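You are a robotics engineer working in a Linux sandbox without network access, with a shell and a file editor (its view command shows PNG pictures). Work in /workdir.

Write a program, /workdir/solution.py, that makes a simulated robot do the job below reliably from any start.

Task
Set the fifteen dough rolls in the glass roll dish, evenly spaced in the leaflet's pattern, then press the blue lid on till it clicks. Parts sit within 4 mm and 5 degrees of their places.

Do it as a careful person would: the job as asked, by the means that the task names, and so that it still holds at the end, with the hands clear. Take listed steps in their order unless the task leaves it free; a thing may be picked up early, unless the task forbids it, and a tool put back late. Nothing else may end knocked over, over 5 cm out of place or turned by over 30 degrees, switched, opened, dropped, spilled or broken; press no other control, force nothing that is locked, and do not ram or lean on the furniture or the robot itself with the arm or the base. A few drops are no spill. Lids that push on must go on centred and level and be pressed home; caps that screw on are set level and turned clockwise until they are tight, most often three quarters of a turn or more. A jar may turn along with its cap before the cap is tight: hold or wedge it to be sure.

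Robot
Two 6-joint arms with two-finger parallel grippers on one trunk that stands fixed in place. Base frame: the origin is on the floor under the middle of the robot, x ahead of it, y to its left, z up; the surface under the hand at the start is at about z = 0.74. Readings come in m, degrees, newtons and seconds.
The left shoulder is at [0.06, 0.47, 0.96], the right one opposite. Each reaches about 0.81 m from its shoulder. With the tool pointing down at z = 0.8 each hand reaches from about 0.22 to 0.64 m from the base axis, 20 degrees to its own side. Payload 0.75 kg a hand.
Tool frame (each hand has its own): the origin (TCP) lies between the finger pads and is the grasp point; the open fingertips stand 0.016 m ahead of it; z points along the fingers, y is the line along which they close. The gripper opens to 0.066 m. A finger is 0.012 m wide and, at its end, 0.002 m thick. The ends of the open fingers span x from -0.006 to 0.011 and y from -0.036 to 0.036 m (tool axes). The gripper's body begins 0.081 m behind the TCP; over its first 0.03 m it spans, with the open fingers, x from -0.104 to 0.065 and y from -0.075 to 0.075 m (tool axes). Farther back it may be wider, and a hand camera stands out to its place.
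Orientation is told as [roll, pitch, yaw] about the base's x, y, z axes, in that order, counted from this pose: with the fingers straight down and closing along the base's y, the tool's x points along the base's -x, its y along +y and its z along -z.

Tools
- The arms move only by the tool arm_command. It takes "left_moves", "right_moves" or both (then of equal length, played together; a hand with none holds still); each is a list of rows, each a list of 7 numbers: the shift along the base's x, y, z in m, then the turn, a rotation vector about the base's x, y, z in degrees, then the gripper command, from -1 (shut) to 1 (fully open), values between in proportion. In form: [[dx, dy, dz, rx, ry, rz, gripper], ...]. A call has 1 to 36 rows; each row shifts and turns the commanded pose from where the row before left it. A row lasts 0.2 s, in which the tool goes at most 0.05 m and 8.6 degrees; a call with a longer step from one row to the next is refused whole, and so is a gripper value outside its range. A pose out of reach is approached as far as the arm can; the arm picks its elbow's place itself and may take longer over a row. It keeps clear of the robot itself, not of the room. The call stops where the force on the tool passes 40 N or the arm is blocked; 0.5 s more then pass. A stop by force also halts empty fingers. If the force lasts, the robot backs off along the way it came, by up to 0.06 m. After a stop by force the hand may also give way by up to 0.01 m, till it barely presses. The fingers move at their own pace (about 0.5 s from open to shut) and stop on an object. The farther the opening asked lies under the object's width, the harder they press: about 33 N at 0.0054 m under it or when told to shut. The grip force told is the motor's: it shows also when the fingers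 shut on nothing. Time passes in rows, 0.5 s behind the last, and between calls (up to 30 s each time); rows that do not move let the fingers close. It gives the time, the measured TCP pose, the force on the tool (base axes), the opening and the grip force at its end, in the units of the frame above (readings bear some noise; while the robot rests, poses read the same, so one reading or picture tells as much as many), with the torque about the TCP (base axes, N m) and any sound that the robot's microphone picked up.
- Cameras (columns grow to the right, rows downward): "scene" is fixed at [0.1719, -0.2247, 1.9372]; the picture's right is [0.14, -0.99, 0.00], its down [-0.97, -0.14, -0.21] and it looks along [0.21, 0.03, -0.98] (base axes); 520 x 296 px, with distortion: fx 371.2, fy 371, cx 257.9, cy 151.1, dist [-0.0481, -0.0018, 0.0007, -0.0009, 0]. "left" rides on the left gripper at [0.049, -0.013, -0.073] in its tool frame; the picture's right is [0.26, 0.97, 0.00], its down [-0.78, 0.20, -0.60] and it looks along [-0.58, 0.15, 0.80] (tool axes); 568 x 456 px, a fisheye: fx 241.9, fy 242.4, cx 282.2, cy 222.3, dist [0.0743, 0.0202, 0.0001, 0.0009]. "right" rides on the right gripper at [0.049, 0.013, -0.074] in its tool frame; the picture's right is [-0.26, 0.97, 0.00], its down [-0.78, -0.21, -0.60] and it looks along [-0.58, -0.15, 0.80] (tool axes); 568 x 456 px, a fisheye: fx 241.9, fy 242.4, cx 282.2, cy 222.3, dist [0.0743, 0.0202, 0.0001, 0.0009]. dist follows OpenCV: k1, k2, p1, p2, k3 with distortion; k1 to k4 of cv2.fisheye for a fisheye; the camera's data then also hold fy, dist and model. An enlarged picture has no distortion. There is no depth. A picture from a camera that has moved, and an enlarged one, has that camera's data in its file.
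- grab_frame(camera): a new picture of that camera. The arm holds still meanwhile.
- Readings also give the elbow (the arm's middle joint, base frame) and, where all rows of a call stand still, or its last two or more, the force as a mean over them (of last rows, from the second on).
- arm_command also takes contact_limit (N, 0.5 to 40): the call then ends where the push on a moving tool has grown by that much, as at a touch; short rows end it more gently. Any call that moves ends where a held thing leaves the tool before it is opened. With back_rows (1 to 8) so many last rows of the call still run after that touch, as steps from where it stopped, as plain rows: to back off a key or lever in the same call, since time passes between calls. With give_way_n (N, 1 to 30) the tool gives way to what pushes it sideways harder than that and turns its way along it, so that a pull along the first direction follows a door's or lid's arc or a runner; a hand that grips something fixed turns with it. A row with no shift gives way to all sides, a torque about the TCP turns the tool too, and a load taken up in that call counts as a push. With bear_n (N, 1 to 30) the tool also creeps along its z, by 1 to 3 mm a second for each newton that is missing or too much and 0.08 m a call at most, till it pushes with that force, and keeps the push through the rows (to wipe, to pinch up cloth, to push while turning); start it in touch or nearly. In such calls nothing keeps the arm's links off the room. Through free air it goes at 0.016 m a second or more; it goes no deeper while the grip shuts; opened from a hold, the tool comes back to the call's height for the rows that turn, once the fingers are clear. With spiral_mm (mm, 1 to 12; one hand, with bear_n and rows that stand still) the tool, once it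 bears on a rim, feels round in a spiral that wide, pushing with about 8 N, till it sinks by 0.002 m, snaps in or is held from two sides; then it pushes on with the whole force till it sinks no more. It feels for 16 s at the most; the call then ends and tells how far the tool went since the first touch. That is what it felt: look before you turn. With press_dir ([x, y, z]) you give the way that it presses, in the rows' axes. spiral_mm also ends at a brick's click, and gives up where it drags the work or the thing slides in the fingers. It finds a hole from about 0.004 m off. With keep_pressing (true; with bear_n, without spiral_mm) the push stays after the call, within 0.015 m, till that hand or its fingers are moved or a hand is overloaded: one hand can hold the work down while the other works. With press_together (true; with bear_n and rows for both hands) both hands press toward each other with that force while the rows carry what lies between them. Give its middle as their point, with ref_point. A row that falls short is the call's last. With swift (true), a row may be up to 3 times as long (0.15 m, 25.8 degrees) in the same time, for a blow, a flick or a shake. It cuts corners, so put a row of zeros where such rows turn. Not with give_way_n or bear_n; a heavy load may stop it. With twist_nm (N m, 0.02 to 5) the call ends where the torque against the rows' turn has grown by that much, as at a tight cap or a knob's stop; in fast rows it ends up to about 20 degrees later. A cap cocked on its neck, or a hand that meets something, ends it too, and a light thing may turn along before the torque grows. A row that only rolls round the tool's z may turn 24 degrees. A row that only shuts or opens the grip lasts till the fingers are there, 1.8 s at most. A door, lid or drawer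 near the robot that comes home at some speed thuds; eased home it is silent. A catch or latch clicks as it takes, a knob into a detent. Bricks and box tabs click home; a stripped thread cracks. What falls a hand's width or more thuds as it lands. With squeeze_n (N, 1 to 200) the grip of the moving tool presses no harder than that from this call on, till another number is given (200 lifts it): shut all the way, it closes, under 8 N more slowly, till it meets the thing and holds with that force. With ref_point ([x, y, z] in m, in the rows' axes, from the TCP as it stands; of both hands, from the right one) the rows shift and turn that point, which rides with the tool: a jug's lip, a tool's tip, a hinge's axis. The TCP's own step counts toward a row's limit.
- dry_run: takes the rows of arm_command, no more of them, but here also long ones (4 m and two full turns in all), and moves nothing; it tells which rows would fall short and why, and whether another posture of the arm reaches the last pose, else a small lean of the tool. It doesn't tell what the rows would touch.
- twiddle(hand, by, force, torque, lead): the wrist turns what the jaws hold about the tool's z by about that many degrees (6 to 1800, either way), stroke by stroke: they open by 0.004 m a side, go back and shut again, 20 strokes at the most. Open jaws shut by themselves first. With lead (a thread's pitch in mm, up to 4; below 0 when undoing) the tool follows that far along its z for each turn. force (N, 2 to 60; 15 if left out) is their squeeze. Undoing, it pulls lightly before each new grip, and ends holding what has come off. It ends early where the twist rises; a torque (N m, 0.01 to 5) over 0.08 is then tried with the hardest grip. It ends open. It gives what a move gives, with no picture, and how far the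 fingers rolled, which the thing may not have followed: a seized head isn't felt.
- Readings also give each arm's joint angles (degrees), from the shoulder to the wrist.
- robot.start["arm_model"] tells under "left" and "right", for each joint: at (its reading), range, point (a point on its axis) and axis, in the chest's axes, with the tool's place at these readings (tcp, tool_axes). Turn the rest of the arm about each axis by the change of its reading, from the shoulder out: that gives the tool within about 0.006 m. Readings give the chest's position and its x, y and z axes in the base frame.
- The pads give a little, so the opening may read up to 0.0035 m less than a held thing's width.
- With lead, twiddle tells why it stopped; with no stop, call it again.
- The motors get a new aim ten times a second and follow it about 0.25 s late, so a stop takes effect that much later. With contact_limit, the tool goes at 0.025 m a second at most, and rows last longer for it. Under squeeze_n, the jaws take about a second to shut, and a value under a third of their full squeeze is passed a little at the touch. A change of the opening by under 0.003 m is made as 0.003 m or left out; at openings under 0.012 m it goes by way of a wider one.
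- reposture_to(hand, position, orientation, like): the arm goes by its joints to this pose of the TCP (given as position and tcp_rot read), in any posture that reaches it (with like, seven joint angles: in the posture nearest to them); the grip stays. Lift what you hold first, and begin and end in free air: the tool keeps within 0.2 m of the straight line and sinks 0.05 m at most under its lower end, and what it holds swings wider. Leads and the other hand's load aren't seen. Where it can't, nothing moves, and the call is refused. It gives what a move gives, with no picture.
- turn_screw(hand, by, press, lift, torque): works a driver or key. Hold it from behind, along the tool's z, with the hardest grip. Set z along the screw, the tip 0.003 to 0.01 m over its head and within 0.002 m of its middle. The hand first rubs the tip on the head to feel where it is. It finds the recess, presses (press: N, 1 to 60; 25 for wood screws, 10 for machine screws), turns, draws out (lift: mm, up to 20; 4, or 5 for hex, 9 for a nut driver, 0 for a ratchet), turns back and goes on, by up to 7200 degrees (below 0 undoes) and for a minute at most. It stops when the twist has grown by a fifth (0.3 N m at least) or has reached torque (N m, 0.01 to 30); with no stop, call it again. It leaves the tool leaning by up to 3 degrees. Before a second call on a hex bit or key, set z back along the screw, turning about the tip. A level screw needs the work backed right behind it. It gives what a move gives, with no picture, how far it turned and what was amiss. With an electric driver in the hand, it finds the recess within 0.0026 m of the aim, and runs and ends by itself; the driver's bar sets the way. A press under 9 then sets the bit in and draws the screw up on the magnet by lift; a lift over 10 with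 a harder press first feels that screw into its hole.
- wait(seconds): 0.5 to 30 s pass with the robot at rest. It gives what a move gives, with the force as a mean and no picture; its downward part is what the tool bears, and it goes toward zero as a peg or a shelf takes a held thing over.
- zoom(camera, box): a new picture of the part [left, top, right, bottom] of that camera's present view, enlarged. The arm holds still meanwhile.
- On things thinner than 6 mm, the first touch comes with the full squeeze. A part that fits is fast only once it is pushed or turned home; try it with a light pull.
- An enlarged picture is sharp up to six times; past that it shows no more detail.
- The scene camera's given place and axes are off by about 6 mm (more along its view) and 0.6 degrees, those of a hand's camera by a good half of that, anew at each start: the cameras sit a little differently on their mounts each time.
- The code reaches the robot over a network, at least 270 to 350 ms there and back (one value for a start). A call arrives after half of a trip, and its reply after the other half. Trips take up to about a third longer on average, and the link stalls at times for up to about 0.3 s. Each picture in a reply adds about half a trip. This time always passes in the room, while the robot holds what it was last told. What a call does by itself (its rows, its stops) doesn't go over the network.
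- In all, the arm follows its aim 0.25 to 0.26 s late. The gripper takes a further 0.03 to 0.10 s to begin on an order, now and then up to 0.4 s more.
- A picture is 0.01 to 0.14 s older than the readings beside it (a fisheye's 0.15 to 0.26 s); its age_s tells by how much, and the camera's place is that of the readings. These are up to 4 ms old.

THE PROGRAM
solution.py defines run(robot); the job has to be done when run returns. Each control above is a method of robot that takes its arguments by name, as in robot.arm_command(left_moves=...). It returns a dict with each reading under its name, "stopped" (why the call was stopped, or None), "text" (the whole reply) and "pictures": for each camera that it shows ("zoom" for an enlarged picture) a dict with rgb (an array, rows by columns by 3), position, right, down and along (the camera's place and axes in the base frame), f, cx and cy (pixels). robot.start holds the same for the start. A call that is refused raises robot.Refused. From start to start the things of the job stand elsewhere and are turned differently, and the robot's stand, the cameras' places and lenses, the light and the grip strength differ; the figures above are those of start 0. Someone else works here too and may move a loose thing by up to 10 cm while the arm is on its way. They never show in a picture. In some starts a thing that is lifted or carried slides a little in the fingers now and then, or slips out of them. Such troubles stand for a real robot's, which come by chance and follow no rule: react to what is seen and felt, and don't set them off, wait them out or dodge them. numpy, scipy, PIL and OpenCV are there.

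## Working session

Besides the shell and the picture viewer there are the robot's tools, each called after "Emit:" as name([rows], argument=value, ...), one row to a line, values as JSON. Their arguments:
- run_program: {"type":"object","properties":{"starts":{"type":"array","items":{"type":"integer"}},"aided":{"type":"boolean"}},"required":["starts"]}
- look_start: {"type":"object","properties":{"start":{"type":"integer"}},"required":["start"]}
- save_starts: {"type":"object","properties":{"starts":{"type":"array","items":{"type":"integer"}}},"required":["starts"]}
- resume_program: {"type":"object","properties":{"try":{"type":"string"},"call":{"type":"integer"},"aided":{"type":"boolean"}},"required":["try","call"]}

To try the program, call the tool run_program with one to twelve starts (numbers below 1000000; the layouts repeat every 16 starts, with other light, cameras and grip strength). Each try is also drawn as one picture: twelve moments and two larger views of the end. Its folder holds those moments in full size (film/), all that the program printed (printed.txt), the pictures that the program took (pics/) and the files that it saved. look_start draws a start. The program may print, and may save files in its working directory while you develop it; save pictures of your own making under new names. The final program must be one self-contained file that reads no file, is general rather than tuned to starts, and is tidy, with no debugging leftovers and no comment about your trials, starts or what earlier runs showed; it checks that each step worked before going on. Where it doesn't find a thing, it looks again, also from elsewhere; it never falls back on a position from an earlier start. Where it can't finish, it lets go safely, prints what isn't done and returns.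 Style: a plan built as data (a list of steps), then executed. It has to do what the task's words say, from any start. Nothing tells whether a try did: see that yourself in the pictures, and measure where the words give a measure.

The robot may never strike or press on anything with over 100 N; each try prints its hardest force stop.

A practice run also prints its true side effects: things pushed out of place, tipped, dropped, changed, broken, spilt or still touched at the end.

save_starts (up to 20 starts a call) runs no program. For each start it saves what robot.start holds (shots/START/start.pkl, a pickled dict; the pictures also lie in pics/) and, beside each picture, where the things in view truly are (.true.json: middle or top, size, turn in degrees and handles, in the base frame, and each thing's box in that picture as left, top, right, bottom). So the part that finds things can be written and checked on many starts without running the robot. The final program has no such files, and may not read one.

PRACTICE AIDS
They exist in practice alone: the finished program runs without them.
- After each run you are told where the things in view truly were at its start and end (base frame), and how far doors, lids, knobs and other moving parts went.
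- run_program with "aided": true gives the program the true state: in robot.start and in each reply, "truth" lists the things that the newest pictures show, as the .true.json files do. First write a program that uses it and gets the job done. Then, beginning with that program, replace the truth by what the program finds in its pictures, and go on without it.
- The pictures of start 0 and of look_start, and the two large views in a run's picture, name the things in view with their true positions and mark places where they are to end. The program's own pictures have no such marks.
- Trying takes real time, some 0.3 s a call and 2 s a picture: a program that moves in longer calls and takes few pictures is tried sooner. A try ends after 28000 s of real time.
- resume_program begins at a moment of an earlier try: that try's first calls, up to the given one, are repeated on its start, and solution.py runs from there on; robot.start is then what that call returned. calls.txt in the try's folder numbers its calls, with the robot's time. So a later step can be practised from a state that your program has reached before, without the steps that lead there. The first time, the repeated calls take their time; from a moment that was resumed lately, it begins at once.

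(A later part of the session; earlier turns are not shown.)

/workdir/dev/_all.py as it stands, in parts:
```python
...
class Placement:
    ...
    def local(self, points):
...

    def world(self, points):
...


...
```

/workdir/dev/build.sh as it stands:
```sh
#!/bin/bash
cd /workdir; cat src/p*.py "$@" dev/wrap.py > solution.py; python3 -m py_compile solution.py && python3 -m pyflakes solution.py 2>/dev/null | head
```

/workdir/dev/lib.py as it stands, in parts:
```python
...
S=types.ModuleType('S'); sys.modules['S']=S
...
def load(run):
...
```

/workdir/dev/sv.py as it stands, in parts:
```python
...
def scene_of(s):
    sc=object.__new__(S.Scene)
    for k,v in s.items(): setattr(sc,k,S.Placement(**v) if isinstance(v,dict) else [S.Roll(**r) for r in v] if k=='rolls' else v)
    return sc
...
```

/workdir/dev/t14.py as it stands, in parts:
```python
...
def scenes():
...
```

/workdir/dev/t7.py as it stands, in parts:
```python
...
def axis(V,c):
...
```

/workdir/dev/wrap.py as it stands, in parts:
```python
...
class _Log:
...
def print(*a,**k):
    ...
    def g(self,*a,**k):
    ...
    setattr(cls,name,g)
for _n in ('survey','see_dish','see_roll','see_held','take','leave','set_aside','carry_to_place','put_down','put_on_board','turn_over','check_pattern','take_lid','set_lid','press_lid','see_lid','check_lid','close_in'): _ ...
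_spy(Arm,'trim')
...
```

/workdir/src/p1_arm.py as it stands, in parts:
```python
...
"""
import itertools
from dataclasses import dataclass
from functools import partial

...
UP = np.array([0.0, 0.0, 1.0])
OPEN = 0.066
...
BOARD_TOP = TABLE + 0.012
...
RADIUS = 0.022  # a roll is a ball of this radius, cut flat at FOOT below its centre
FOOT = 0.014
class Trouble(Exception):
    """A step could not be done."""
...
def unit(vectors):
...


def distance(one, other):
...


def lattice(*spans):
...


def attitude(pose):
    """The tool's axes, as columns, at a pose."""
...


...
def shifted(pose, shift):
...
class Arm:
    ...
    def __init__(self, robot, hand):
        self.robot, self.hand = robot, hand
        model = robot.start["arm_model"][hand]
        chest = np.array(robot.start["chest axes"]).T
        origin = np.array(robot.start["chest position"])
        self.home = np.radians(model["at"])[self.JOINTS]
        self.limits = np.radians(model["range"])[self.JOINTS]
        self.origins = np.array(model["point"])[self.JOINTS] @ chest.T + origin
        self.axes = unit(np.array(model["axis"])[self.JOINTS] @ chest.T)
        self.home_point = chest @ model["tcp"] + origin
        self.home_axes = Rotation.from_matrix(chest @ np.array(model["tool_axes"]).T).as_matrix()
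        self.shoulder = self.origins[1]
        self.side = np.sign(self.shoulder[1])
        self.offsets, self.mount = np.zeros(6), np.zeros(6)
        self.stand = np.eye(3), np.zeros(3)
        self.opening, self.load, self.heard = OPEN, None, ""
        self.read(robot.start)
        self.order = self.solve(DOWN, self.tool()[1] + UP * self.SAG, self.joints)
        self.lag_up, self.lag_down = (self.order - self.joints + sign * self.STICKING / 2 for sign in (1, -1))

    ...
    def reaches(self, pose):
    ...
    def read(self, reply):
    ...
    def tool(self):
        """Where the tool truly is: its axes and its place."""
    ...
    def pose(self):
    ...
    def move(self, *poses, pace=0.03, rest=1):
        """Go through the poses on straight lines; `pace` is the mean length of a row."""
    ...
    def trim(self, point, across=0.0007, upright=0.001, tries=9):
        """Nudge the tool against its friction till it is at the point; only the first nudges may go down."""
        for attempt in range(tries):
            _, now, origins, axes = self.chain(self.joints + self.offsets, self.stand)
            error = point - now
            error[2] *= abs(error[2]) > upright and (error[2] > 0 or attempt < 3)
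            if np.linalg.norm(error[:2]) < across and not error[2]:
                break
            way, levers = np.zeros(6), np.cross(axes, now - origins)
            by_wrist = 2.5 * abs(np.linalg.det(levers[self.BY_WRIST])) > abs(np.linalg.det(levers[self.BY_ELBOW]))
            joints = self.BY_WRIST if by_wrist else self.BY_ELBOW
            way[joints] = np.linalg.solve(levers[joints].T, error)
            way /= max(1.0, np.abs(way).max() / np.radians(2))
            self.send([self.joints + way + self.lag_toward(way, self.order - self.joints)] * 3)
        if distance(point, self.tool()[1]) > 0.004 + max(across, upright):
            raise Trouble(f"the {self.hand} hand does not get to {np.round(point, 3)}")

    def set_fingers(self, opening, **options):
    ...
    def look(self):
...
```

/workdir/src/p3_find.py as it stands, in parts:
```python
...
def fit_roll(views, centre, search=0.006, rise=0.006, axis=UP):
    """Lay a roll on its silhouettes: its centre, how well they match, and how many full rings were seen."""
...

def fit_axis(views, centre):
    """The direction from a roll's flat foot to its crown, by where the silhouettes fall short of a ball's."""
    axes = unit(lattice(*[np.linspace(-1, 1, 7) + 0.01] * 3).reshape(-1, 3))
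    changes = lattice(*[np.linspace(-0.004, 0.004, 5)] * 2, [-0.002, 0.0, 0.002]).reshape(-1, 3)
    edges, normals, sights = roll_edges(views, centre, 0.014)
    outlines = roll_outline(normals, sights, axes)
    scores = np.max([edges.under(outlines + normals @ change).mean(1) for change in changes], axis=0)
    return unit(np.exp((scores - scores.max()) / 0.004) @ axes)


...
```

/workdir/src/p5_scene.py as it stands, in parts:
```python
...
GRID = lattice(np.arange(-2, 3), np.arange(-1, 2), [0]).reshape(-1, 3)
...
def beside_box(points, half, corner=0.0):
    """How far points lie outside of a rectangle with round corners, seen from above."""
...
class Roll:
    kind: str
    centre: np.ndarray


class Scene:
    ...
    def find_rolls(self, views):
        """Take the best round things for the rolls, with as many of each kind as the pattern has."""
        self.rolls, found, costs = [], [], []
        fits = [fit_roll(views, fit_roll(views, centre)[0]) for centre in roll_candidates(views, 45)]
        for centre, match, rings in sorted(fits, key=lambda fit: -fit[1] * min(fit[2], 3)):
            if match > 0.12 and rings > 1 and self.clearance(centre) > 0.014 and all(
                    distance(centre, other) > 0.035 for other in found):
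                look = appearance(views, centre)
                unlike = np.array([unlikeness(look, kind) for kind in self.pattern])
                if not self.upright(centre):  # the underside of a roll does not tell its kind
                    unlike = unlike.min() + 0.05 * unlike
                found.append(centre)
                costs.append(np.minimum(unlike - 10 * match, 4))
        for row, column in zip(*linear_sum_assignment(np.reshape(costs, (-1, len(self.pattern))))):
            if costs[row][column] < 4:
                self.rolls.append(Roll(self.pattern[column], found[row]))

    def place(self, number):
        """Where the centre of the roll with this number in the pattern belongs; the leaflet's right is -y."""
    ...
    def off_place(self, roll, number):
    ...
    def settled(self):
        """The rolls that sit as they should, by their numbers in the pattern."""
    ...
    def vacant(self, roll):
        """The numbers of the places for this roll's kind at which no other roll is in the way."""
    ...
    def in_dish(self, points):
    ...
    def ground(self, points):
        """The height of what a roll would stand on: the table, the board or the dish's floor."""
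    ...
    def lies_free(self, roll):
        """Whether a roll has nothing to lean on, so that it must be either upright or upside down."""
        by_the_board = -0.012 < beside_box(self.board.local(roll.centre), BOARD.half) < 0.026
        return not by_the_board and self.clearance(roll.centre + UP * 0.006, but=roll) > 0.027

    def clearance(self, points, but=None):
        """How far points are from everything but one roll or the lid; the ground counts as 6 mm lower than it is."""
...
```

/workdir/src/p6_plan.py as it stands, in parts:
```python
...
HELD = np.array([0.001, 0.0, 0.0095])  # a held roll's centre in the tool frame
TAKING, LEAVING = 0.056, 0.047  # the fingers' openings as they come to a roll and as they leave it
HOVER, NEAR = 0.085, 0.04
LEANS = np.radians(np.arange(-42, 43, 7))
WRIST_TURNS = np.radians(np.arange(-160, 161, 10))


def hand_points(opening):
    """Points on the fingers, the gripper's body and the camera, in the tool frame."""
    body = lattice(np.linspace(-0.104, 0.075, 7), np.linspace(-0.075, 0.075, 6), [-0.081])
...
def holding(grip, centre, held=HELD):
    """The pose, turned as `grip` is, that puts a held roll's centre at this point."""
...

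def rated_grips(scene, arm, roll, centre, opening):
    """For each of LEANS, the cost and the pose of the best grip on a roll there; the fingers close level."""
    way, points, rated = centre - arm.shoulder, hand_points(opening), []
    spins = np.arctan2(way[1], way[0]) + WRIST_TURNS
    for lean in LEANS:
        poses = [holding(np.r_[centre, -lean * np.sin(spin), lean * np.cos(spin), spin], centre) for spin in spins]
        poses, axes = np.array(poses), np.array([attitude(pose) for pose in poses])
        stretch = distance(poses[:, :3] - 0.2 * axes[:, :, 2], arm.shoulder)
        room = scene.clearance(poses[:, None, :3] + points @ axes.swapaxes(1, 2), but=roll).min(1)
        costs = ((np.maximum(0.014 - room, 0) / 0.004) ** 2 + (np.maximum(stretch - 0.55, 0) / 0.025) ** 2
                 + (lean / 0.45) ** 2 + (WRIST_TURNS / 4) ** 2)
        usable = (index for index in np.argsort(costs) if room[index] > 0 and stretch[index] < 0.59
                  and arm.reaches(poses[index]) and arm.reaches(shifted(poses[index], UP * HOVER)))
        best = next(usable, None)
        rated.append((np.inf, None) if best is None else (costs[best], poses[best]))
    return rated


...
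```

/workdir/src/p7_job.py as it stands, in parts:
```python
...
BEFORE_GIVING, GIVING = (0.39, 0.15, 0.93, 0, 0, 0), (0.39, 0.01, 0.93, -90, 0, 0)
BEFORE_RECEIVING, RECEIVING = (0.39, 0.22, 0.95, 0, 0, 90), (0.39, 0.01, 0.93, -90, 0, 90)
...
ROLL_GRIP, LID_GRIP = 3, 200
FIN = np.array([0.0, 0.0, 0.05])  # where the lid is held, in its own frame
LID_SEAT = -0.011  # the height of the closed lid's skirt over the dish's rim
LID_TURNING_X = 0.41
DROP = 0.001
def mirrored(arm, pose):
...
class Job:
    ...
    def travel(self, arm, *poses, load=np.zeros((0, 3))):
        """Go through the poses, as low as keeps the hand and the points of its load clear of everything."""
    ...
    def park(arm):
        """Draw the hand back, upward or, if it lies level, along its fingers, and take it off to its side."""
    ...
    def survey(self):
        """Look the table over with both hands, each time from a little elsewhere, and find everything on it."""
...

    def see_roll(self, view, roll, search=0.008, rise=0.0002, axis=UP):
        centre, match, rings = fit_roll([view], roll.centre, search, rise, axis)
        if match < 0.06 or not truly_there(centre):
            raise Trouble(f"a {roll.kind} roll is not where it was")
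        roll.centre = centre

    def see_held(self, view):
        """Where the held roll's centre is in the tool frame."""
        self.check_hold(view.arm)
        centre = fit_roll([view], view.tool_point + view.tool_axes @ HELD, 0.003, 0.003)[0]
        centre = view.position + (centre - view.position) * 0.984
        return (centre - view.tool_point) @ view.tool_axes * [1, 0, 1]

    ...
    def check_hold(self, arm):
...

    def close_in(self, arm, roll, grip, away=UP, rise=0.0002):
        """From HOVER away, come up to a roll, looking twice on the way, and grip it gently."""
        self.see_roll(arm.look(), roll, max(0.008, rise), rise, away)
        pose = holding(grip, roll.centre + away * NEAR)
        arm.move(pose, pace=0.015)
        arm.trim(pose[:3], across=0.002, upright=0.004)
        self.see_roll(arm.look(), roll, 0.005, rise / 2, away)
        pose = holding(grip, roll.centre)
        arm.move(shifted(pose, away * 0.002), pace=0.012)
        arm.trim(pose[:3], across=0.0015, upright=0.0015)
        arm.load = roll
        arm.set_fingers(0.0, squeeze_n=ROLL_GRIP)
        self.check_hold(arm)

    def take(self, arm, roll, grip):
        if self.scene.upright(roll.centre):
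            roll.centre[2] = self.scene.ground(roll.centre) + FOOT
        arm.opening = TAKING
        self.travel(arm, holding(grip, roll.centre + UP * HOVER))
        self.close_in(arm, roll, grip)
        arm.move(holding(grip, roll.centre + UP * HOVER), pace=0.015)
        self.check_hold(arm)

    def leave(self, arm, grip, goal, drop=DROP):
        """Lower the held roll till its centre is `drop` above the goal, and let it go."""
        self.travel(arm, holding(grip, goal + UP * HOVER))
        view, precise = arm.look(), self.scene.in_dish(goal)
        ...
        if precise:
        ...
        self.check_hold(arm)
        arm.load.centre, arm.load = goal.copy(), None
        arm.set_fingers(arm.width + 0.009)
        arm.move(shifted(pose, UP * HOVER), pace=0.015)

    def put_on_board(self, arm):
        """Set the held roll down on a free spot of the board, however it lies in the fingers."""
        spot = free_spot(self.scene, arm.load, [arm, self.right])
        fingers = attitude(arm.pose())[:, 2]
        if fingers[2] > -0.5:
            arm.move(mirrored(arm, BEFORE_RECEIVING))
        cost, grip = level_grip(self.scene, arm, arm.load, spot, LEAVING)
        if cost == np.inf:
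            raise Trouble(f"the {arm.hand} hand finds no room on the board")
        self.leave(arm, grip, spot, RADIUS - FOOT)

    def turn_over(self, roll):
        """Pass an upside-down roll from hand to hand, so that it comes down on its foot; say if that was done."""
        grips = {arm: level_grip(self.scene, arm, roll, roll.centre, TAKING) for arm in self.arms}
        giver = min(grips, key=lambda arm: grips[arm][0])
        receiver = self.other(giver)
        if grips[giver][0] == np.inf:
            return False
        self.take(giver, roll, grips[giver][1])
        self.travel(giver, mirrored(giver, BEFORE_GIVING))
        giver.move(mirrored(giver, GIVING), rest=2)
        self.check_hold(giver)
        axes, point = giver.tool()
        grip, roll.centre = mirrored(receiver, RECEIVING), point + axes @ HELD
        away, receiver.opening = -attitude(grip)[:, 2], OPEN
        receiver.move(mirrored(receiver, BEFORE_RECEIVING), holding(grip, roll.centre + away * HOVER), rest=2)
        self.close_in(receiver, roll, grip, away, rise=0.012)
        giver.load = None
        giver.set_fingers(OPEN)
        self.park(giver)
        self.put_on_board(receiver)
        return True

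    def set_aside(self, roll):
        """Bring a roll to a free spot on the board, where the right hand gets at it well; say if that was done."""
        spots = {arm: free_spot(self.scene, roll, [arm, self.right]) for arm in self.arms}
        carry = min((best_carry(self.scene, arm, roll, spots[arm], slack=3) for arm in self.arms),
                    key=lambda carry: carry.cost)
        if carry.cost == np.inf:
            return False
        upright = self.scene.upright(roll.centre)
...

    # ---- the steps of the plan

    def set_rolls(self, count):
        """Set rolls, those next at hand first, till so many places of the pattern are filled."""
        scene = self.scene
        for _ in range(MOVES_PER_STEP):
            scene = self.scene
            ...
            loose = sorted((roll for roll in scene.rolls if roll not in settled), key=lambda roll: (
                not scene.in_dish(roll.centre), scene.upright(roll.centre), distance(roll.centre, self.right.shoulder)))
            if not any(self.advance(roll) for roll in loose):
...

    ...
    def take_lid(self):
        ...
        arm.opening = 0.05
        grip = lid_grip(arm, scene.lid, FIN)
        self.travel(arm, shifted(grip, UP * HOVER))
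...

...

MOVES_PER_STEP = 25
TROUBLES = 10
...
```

View /workdir/view/a.png

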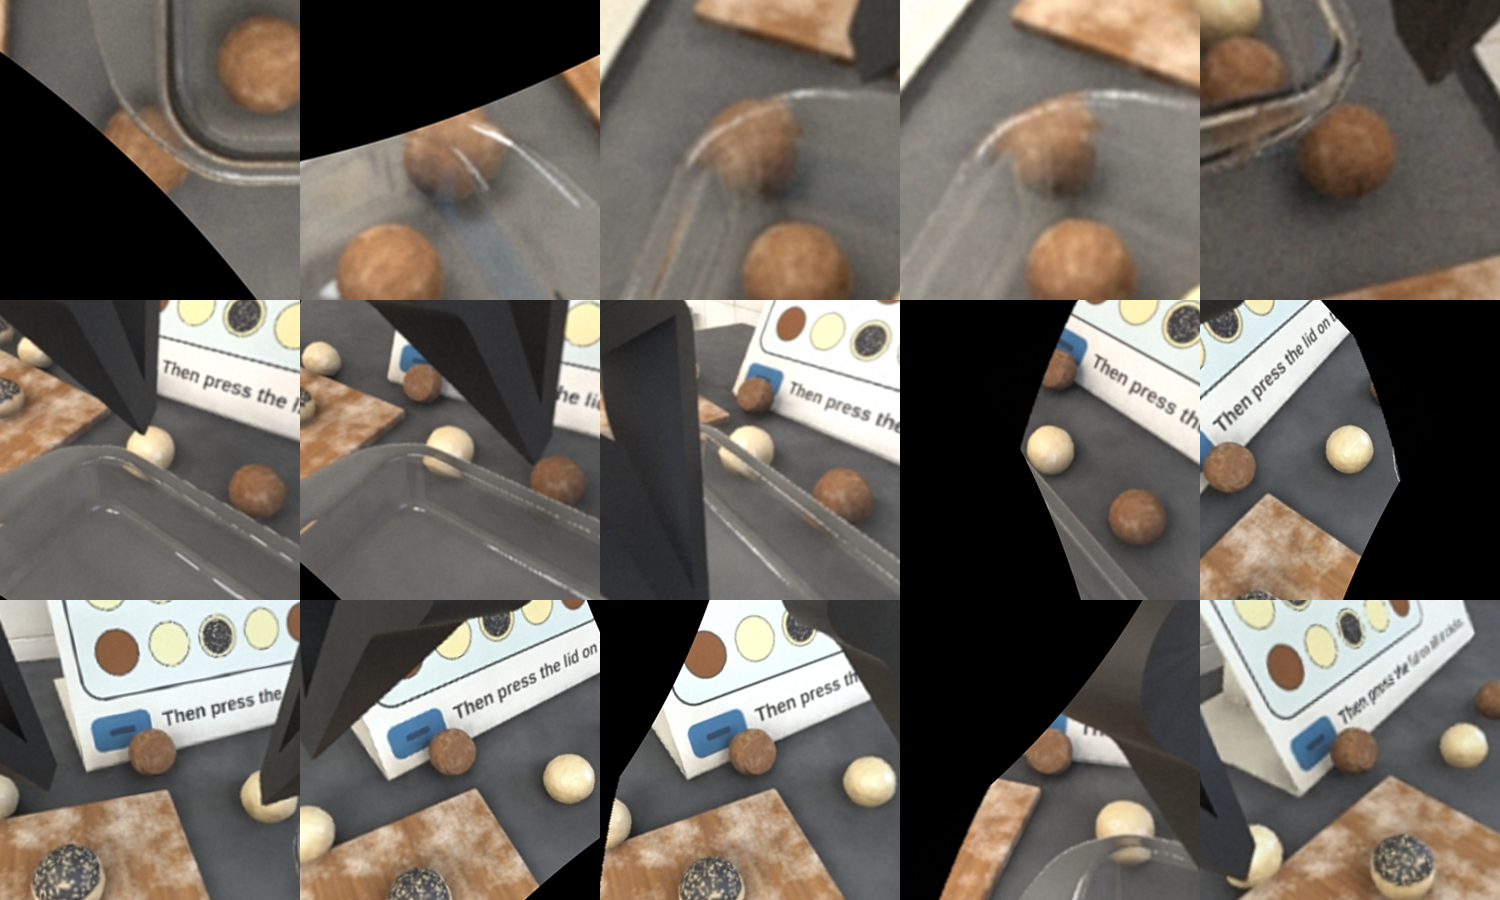

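```bash
cd /workdir; python3 - <<'E'
s=open('src/p3_find.py').read()
s=s.replace('''def fit_axis(views, centre):
    """The direction from a roll's flat foot to its crown, by where the silhouettes fall short of a ball's."""
    axes = unit(lattice(*[np.linspace(-1, 1, 7) + 0.01] * 3).reshape(-1, 3))
''','''def fit_axis(views, centre, least_tilt):
    """The direction from a roll's flat foot to its crown, by where the silhouettes fall short of a ball's."""
    axes = unit(lattice(*[np.linspace(-1, 1, 7) + 0.01] * 3).reshape(-1, 3))
    axes = axes[axes[:, 2] < np.cos(least_tilt)]
''')
s=s.replace("""    return unit(np.exp((scores - scores.max()) / 0.004) @ axes)
""","""    return unit(np.exp((scores - scores.max()) / 0.004) * (axes @ axes[scores.argmax()] > 0.7) @ axes)
""")
open('src/p3_find.py','w').write(s)

s=open('src/p5_scene.py').read()
s=s.replace('''    kind: str
    centre: np.ndarray
''','''    kind: str
    centre: np.ndarray
    axis: np.ndarray
''')
s=s.replace("""            if match > 0.12 and rings > 1 and self.clearance(centre) > 0.014 and all(
                    distance(centre, other) > 0.035 for other in found):
""","""            if match > 0.14 and rings > 1 and centre[2] > self.ground(centre) + FOOT - 0.0035 and all(
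                    distance(centre, other) > 0.035 for other in found):
""")
s=s.replace("""                self.rolls.append(Roll(self.pattern[column], found[row]))
""","""                self.rolls.append(Roll(self.pattern[column], found[row], UP))
        for roll in self.rolls:
            if not self.upright(roll.centre):
                roll.axis = fit_axis(views, roll.centre, np.radians(55 if self.lies_free(roll) else 10))
                roll.centre = fit_roll(views, roll.centre, axis=roll.axis)[0]
""")
s=s.replace('''Whether a roll has nothing to lean on, so that it must be either upright or upside down.''','''Whether a roll has nothing to lean on; such a roll is either upright or tipped over far.''')
open('src/p5_scene.py','w').write(s)

s=open('src/p6_plan.py').read()
a=s.index("def rated_grips(")
s=s[:a]+'''def rated_grips(scene, arm, roll, centre, opening, penalty=None):
    """For each of LEANS, the cost and the pose of the best grip on a roll there; the fingers close level."""
    way, points, rated = centre - arm.shoulder, hand_points(opening), []
    spins = np.arctan2(way[1], way[0]) + WRIST_TURNS
    for lean in LEANS:
        poses = [holding(np.r_[centre, -lean * np.sin(spin), lean * np.cos(spin), spin], centre) for spin in spins]
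        poses, axes = np.array(poses), np.array([attitude(pose) for pose in poses])
        stretch = distance(poses[:, :3] - 0.2 * axes[:, :, 2], arm.shoulder)
        room = scene.clearance(poses[:, None, :3] + points @ axes.swapaxes(1, 2), but=roll).min(1)
        costs = ((np.maximum(0.014 - room, 0) / 0.004) ** 2 + (np.maximum(stretch - 0.55, 0) / 0.025) ** 2
                 + (lean / 0.45) ** 2 + (WRIST_TURNS / 4) ** 2 + (penalty(axes) if penalty else 0))
        usable = (index for index in np.argsort(costs) if room[index] > 0 and stretch[index] < 0.59
                  and arm.reaches(poses[index]) and arm.reaches(shifted(poses[index], UP * HOVER)))
        best = next(usable, None)
        rated.append(Grip(np.inf, None) if best is None else Grip(costs[best], poses[best]))
    return rated


def cheapest(grips):
    return min(grips, key=lambda grip: grip.cost)


def upright_carry(scene, arm, roll, goal):
    """The cheapest pair of grips, both with the same lean, to take a roll and to leave it at the goal."""
    return min(zip(rated_grips(scene, arm, roll, roll.centre, TAKING), rated_grips(scene, arm, roll, goal, LEAVING)),
               key=lambda pair: pair[0].cost + pair[1].cost)


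def righting_grip(scene, arm, roll, passed):
    """The best grip from which a roll can be set on its foot; `passed` maps this hand's frame to the setting hand's."""
    def penalty(axes):
        gripped = roll.axis @ axes
        x, y, z = (gripped @ passed.T).T
        beyond_lean = np.maximum(np.abs(np.arctan2(x, -z)) - np.radians(21), 0)
        tilt = np.arccos(np.sqrt(1 - y ** 2) * np.cos(beyond_lean))
        return (tilt / 0.2) ** 2 + (gripped[:, 1] / 0.4) ** 4

    return cheapest(rated_grips(scene, arm, roll, roll.centre, TAKING, penalty))


def setting_grip(scene, arm, goal):
    """The best grip in which to leave the held roll on its foot at the goal."""
    def penalty(axes):
        return (np.arccos(np.clip(axes[:, 2] @ arm.load_axis, -1, 1)) / 0.2) ** 2

    return cheapest(rated_grips(scene, arm, arm.load, goal, LEAVING, penalty))


def free_spot(scene, roll, arms):
    """A roomy spot on the board for a roll's centre, as well within the reach of these arms as may be."""
    spots = scene.board.world(lattice(np.linspace(-0.15, 0.15, 31), np.linspace(-0.085, 0.085, 18), [0]).reshape(-1, 3))
    spots[:, 2] = BOARD_TOP + FOOT
    apart = np.min([distance(spots, other.centre) if other is not roll else 1 + 0 * spots[:, 0]
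                    for other in scene.rolls], axis=0)
    inside = -beside_box(scene.board.local(spots), BOARD.half)
    stretch = np.max([distance(spots[:, :2], arm.shoulder[:2]) for arm in arms], axis=0)
    shortfalls = [(0.085 - apart) / 0.012, (0.06 - inside) / 0.03, (stretch - 0.53) / 0.04, (0.32 - spots[:, 0]) / 0.06]
    return spots[np.argmin((np.maximum(shortfalls, 0) ** 2).sum(0) + 1000 * (apart < 0.055))]


def lid_grip(lid):
    """The pose that takes the lid by the middle of its fin."""
    return np.r_[lid.world(FIN), 0.0, 0.0, (lid.yaw + np.radians(60)) % np.pi - np.radians(60)]
'''
s=s.replace('''WRIST_TURNS = np.radians(np.arange(-160, 161, 10))
''','''WRIST_TURNS = np.radians(np.arange(-160, 161, 10))
FIN = np.array([0.0, 0.0, 0.05])  # where the lid is held, in its own frame

Grip = namedtuple("Grip", "cost pose")
''')
open('src/p6_plan.py','w').write(s)

s=open('src/p1_arm.py').read()
s=s.replace("import itertools\n","import itertools\nfrom collections import namedtuple\n")
s=s.replace("""        self.opening, self.load, self.heard = OPEN, None, ""
""","""        self.opening, self.heard = OPEN, ""
        self.load, self.load_axis = None, None  # what the fingers hold, and a held roll's axis in the tool frame
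""")
s=s.replace('''only the first nudges may go down."""
        for attempt in range(tries):
''','''only three nudges may go down."""
        downward = 0
        for _ in range(tries):
''').replace("""(error[2] > 0 or attempt < 3)
""","""(error[2] > 0 or downward < 3)
            downward += error[2] < 0
""")
s=s.replace("""        if distance(point, self.tool()[1]) > 0.004 + max(across, upright):""","""        if distance(point, self.tool()[1]) > 0.003 + max(across, upright):""")
open('src/p1_arm.py','w').write(s)

s=open('src/p7_job.py').read()
s=s.replace("FIN = np.array([0.0, 0.0, 0.05])  # where the lid is held, in its own frame\n","").replace("lid_grip(arm, scene.lid, FIN)","lid_grip(scene.lid)")
s=s.replace("""        arm.trim(pose[:3], across=0.0015, upright=0.0015)
        arm.load = roll
""","""        arm.trim(pose[:3], across=0.0015, upright=0.002)
        arm.load, arm.load_axis = roll, roll.axis @ arm.tool()[0]
""")
s=s.replace("""    def close_in(self, arm, roll, grip, away=UP, rise=0.0002):""","""    def close_in(self, arm, roll, grip, away, rise):""")
s=s.replace("self.see_roll(arm.look(), roll, max(0.008, rise), rise, away)","self.see_roll(arm.look(), roll, max(0.008, rise), rise)").replace("self.see_roll(arm.look(), roll, 0.005, rise / 2, away)","self.see_roll(arm.look(), roll, 0.005, rise / 2)")
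s=s.replace("search=0.008, rise=0.0002, axis=UP):","search=0.008, rise=0.0002):").replace("fit_roll([view], roll.centre, search, rise, axis)","fit_roll([view], roll.centre, search, rise, roll.axis)")
s=s.replace("        self.close_in(arm, roll, grip)\n","        self.close_in(arm, roll, grip, UP, rise=0.0002)\n")
s=s.replace("""        centre = fit_roll([view], view.tool_point + view.tool_axes @ HELD, 0.003, 0.003)[0]
""","""        axis = view.tool_axes @ view.arm.load_axis
        centre = fit_roll([view], view.tool_point + view.tool_axes @ HELD, 0.003, 0.003, axis)[0]
""")
s=s.replace("        arm.load.centre, arm.load = goal.copy(), None\n","        arm.load.centre, arm.load.axis, arm.load = goal.copy(), UP, None\n")
a=s.index("    def put_on_board(self, arm):"); b=s.index("    # ---- the steps of the plan")
s=s[:a]+'''    def put_on_board(self, arm):
        """Set the held roll down on a free spot of the board, where the right hand gets at it well."""
        if attitude(arm.pose())[2, 2] > -0.5:
            arm.move(mirrored(arm, BEFORE_RECEIVING))
        spot = free_spot(self.scene, arm.load, [arm, self.right])
        grip = setting_grip(self.scene, arm, spot).pose
        if grip is None or self.scene.clearance(spot + UP * 0.01, but=arm.load) < RADIUS:
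            raise Trouble(f"the {arm.hand} hand finds no room on the board")
        tilt = np.arccos(min(attitude(grip)[2] @ arm.load_axis, 1.0))
        lowest = RADIUS * np.sin(min(np.arcsin(FOOT / RADIUS) + tilt, np.pi / 2))
        self.leave(arm, grip, spot, (lowest if self.scene.upright(arm.load.centre) else RADIUS) - FOOT + DROP)

    def pass_on(self, giver):
        """Pass the held roll to the other hand, which faces this one, so that it is turned over."""
        roll, receiver = giver.load, self.other(giver)
        self.travel(giver, mirrored(giver, BEFORE_GIVING))
        giver.move(mirrored(giver, GIVING), rest=2)
        self.check_hold(giver)
        axes, point = giver.tool()
        roll.centre, roll.axis = point + axes @ HELD, axes @ giver.load_axis
        grip, receiver.opening = mirrored(receiver, RECEIVING), OPEN
        away = -attitude(grip)[:, 2]
        receiver.move(mirrored(receiver, BEFORE_RECEIVING), holding(grip, roll.centre + away * HOVER), rest=2)
        self.close_in(receiver, roll, grip, away, rise=0.012)
        giver.load = None
        giver.set_fingers(OPEN)
        self.park(giver)

    def set_aside(self, roll):
        """Stand a roll on the board, by way of the other hand if it lies upside down; say if that was done."""
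        options = []
        for arm in self.arms:
            other = self.other(arm)
            passed = attitude(mirrored(other, RECEIVING)).T @ attitude(mirrored(arm, GIVING))
            options.append((righting_grip(self.scene, arm, roll, np.eye(3)), arm, arm))
            if roll.axis[2] < 0.3:
                options.append((righting_grip(self.scene, arm, roll, passed), arm, other))
        grip, taker, setter = min(options, key=lambda option: option[0].cost)
        if grip.pose is None:
            return False
        self.take(taker, roll, grip.pose)
        if setter is not taker:
            self.pass_on(taker)
        self.put_on_board(setter)
        return True

    def carry_to_place(self, roll, limit):
        """Bring a roll to a vacant place of its kind, if that costs less than the limit; say if that was done."""
        scene, arm = self.scene, self.right
        numbers = scene.vacant(roll)
        for number in sorted(numbers, key=lambda number: (scene.off_place(roll, number) > 0.03, -abs(GRID[number]).sum())):
            taking, leaving = upright_carry(scene, arm, roll, scene.place(number))
            if taking.cost + leaving.cost < limit:
                self.take(arm, roll, taking.pose)
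                self.leave(arm, leaving.pose, scene.place(number))
                self.see_roll(arm.look(), roll)
                return True
        return False

    def advance(self, roll):
        """Do for this roll what it needs next; say if there was a way."""
        upright = self.scene.upright(roll.centre)
        if upright and self.carry_to_place(roll, 30 if self.scene.in_dish(roll.centre) else 9):
            return True
        if not self.set_aside(roll):
            return upright and self.carry_to_place(roll, np.inf)
        if upright:
            self.carry_to_place(roll, np.inf)
        else:
            self.survey()
        return True

'''+s[b:]
s=s.replace("""        scene = self.scene
        for _ in range(MOVES_PER_STEP):""","""        for _ in range(MOVES_PER_STEP):""")
s=s.replace("not scene.in_dish(roll.centre), scene.upright(roll.centre), distance(","not scene.in_dish(roll.centre), not scene.upright(roll.centre), distance(")
s=s.replace("MOVES_PER_STEP = 25","MOVES_PER_STEP = 8")
open('src/p7_job.py','w').write(s)

s=open('dev/wrap.py').read()
s=s.replace("'turn_over'","'pass_on'")
open('dev/wrap.py','w').write(s)
for f in ('dev/t14.py','dev/sv.py'):
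    s=open(f).read(); s=s.replace("S.Roll(**r)","S.Roll(**{'axis':S.UP,**r})"); open(f,'w').write(s)
E
cat > dev/dry.py <<'E'
# offline: plan all transfers on the recorded scenes
import sys,time; sys.path.insert(0,'dev')
from t14 import *
SC=scenes(); runs=sorted(glob.glob('runs/007_*'))
for sc,run in zip(SC,runs):
    if [a for a in sys.argv[1:] if a!='-v'] and run[-2:] not in sys.argv: continue
    L,arms,V=settled(run); sc.find_rolls(V); job=object.__new__(S.Job); job.arms=job.left,job.right=[arms['left'],arms['right']]; job.scene=sc; log=[]
    def take(arm,roll,grip): arm.load=roll; arm.load_axis=roll.axis@S.attitude(grip); log.append('%s%s(%.2f,%.2f)%s %.0f/%.0fmm'%(arm.hand[0].upper(),roll.kind[0],*roll.centre[:2],' TILT%.0f'%np.degrees(np.arccos(roll.axis[2])) if roll.axis[2]<1 else '',lean(grip),room(sc,grip,S.TAKING,roll)))
    def leave(arm,grip,goal,drop=0): roll=arm.load; roll.centre=goal.copy(); roll.axis=S.UP; log[-1]+='>%s %.0f/%.0fmm t%.0f'%('dish' if sc.in_dish(goal) else '(%.2f,%.2f)'%tuple(goal[:2]),lean(grip),room(sc,grip,S.LEAVING,roll),np.degrees(np.arccos(min(1,S.attitude(grip)[2]@arm.load_axis))))
    def pass_on(g): o=job.other(g); o.load=g.load; o.load_axis=S.attitude(S.mirrored(o,S.RECEIVING)).T@S.attitude(S.mirrored(g,S.GIVING))@g.load_axis; log[-1]+=' PASS'
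    job.take,job.leave,job.pass_on=take,leave,pass_on; job.survey=job.see_dish=job.see_roll=lambda *a:None; job.right.look=job.left.look=lambda:None; t=time.time()
    try:
        for n in range(15): job.set_rolls(n+1)
    except S.Trouble as e: log.append('!! '+str(e))
    print(run[-7:],len(log),'%.0fs'%(time.time()-t),len(sc.settled()),[l for l in log if 'TILT' in l or '!' in l],flush=True)
    if '-v' in sys.argv: print('   '+' | '.join(log))
E
(timeout 500 python3 dev/dry.py -v 41 37 > /tmp/d1.txt 2>&1 &  timeout 500 python3 dev/dry.py 33 44 42 45 > /tmp/d2.txt 2>&1; wait); cat /tmp/d1.txt /tmp/d2.txt
```

```text
start37 25 23s 15 ['Lp(0.62,0.13) TILT28 -28/13mm>(0.28,0.07) -42/10mm t14', 'Lr(0.57,0.33) TILT168 -7/20mm PASS>(0.28,0.07) 7/12mm t3']
   Rw(0.28,0.07) -7/13mm>dish -7/13mm t0 | Rw(0.38,0.06) -14/12mm>dish -14/12mm t0 | Rw(0.62,-0.20) -21/13mm>dish -21/12mm t0 | Rp(0.60,-0.09) -28/5mm>(0.28,0.07) -21/10mm t7 | Rp(0.28,0.07) -7/12mm>dish -7/11mm t0 | Rw(0.49,0.04) 28/7mm>dish 28/11mm t0 | Rp(0.36,0.14) -28/10mm>dish -28/11mm t0 | Lr(0.42,0.14) 0/13mm>(0.28,0.07) 0/13mm t0 | Rr(0.28,0.07) -14/11mm>dish -14/6mm t0 | Lr(0.29,0.21) 0/12mm>(0.28,0.07) 0/13mm t0 | Rr(0.28,0.07) -14/11mm>dish -14/5mm t0 | Lw(0.43,0.22) 0/13mm>(0.28,0.07) 0/13mm t0 | Rw(0.28,0.07) -7/12mm>dish -7/13mm t0 | Lp(0.32,0.28) 0/12mm>(0.28,0.07) 0/13mm t0 | Rp(0.28,0.07) -7/12mm>dish -7/6mm t0 | Lr(0.39,0.31) 0/13mm>(0.28,0.07) 0/13mm t0 | Rr(0.28,0.07) 14/11mm>dish 14/5mm t0 | Lr(0.45,0.29) 0/13mm>(0.28,0.07) 0/13mm t0 | Rr(0.28,0.07) -14/11mm>dish -14/5mm t0 | Lw(0.64,0.21) -21/13mm>(0.28,0.07) -14/11mm t7 | Rw(0.28,0.07) -7/12mm>dish -7/11mm t0 | Lp(0.62,0.13) TILT28 -28/13mm>(0.28,0.07) -42/10mm t14 | Rp(0.28,0.07) -7/12mm>dish -7/6mm t0 | Lr(0.57,0.33) TILT168 -7/20mm PASS>(0.28,0.07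) 7/12mm t3 | Rr(0.28,0.07) -7/12mm>dish -7/11mm t0
start41 27 60s 14 ['Lr(0.61,0.09) TILT12 -28/6mm>(0.26,0.11) -35/11mm t5', 'Lw(0.58,0.23) TILT33 0/10mm>(0.26,0.11) 28/11mm t6', '!! neither hand gets at the rolls that are left']
   Rw(0.29,0.09) -14/12mm>dish -14/12mm t0 | Rr(0.55,-0.09) -14/13mm>dish -14/6mm t0 | Lw(0.24,0.19) 0/13mm>(0.26,0.11) 0/13mm t0 | Rw(0.26,0.11) -14/12mm>dish -14/9mm t0 | Lw(0.39,0.15) 0/13mm>(0.26,0.11) 0/13mm t0 | Rw(0.26,0.11) -14/12mm>dish -14/12mm t0 | Lr(0.24,0.27) 0/13mm>(0.26,0.11) 0/13mm t0 | Rr(0.26,0.11) -14/12mm>dish -14/6mm t0 | Lp(0.49,0.17) 0/12mm>(0.26,0.11) 0/13mm t0 | Rp(0.26,0.11) -14/12mm>dish -14/11mm t0 | Lp(0.31,0.27) 0/13mm>(0.26,0.11) 0/13mm t0 | Rp(0.26,0.11) -14/12mm>dish -14/8mm t0 | Lr(0.46,0.27) 0/13mm>(0.26,0.11) 0/13mm t0 | Rr(0.26,0.11) 14/12mm>dish 14/6mm t0 | Lw(0.30,0.35) 7/14mm>(0.26,0.11) 7/13mm t0 | Rw(0.26,0.11) -14/12mm>dish -14/5mm t0 | Lr(0.37,0.36) 0/13mm>(0.26,0.11) 0/13mm t0 | Rr(0.26,0.11) -14/12mm>dish -14/6mm t0 | Lp(0.47,0.34) 0/13mm>(0.26,0.11) 0/13mm t0 | Rp(0.26,0.11) -14/12mm>dish -14/8mm t0 | Lp(0.59,0.33) 0/14mm>(0.26,0.11) 0/13mm t0 | Rp(0.26,0.11) -14/12mm>dish -14/12mm t0 | Lr(0.61,0.09) TILT12 -28/6mm>(0.26,0.11) -35/11mm t5 | Rr(0.26,0.11) -14/12mm>dish -14/11mm t0 | Lw(0.58,0.23) TILT33 0/10mm>(0.26,0.11) 28/11mm t6 | Rw(0.26,0.11) -14/12mm>dish -14/6mm t0 | !! neither hand gets at the rolls that are left
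start33 24 21s 15 ['Lr(0.55,0.06) TILT26 -21/10mm>(0.27,0.07) -35/10mm t12']
start42 26 25s 15 []
start44 26 25s 15 []
start45 24 21s 15 []
```

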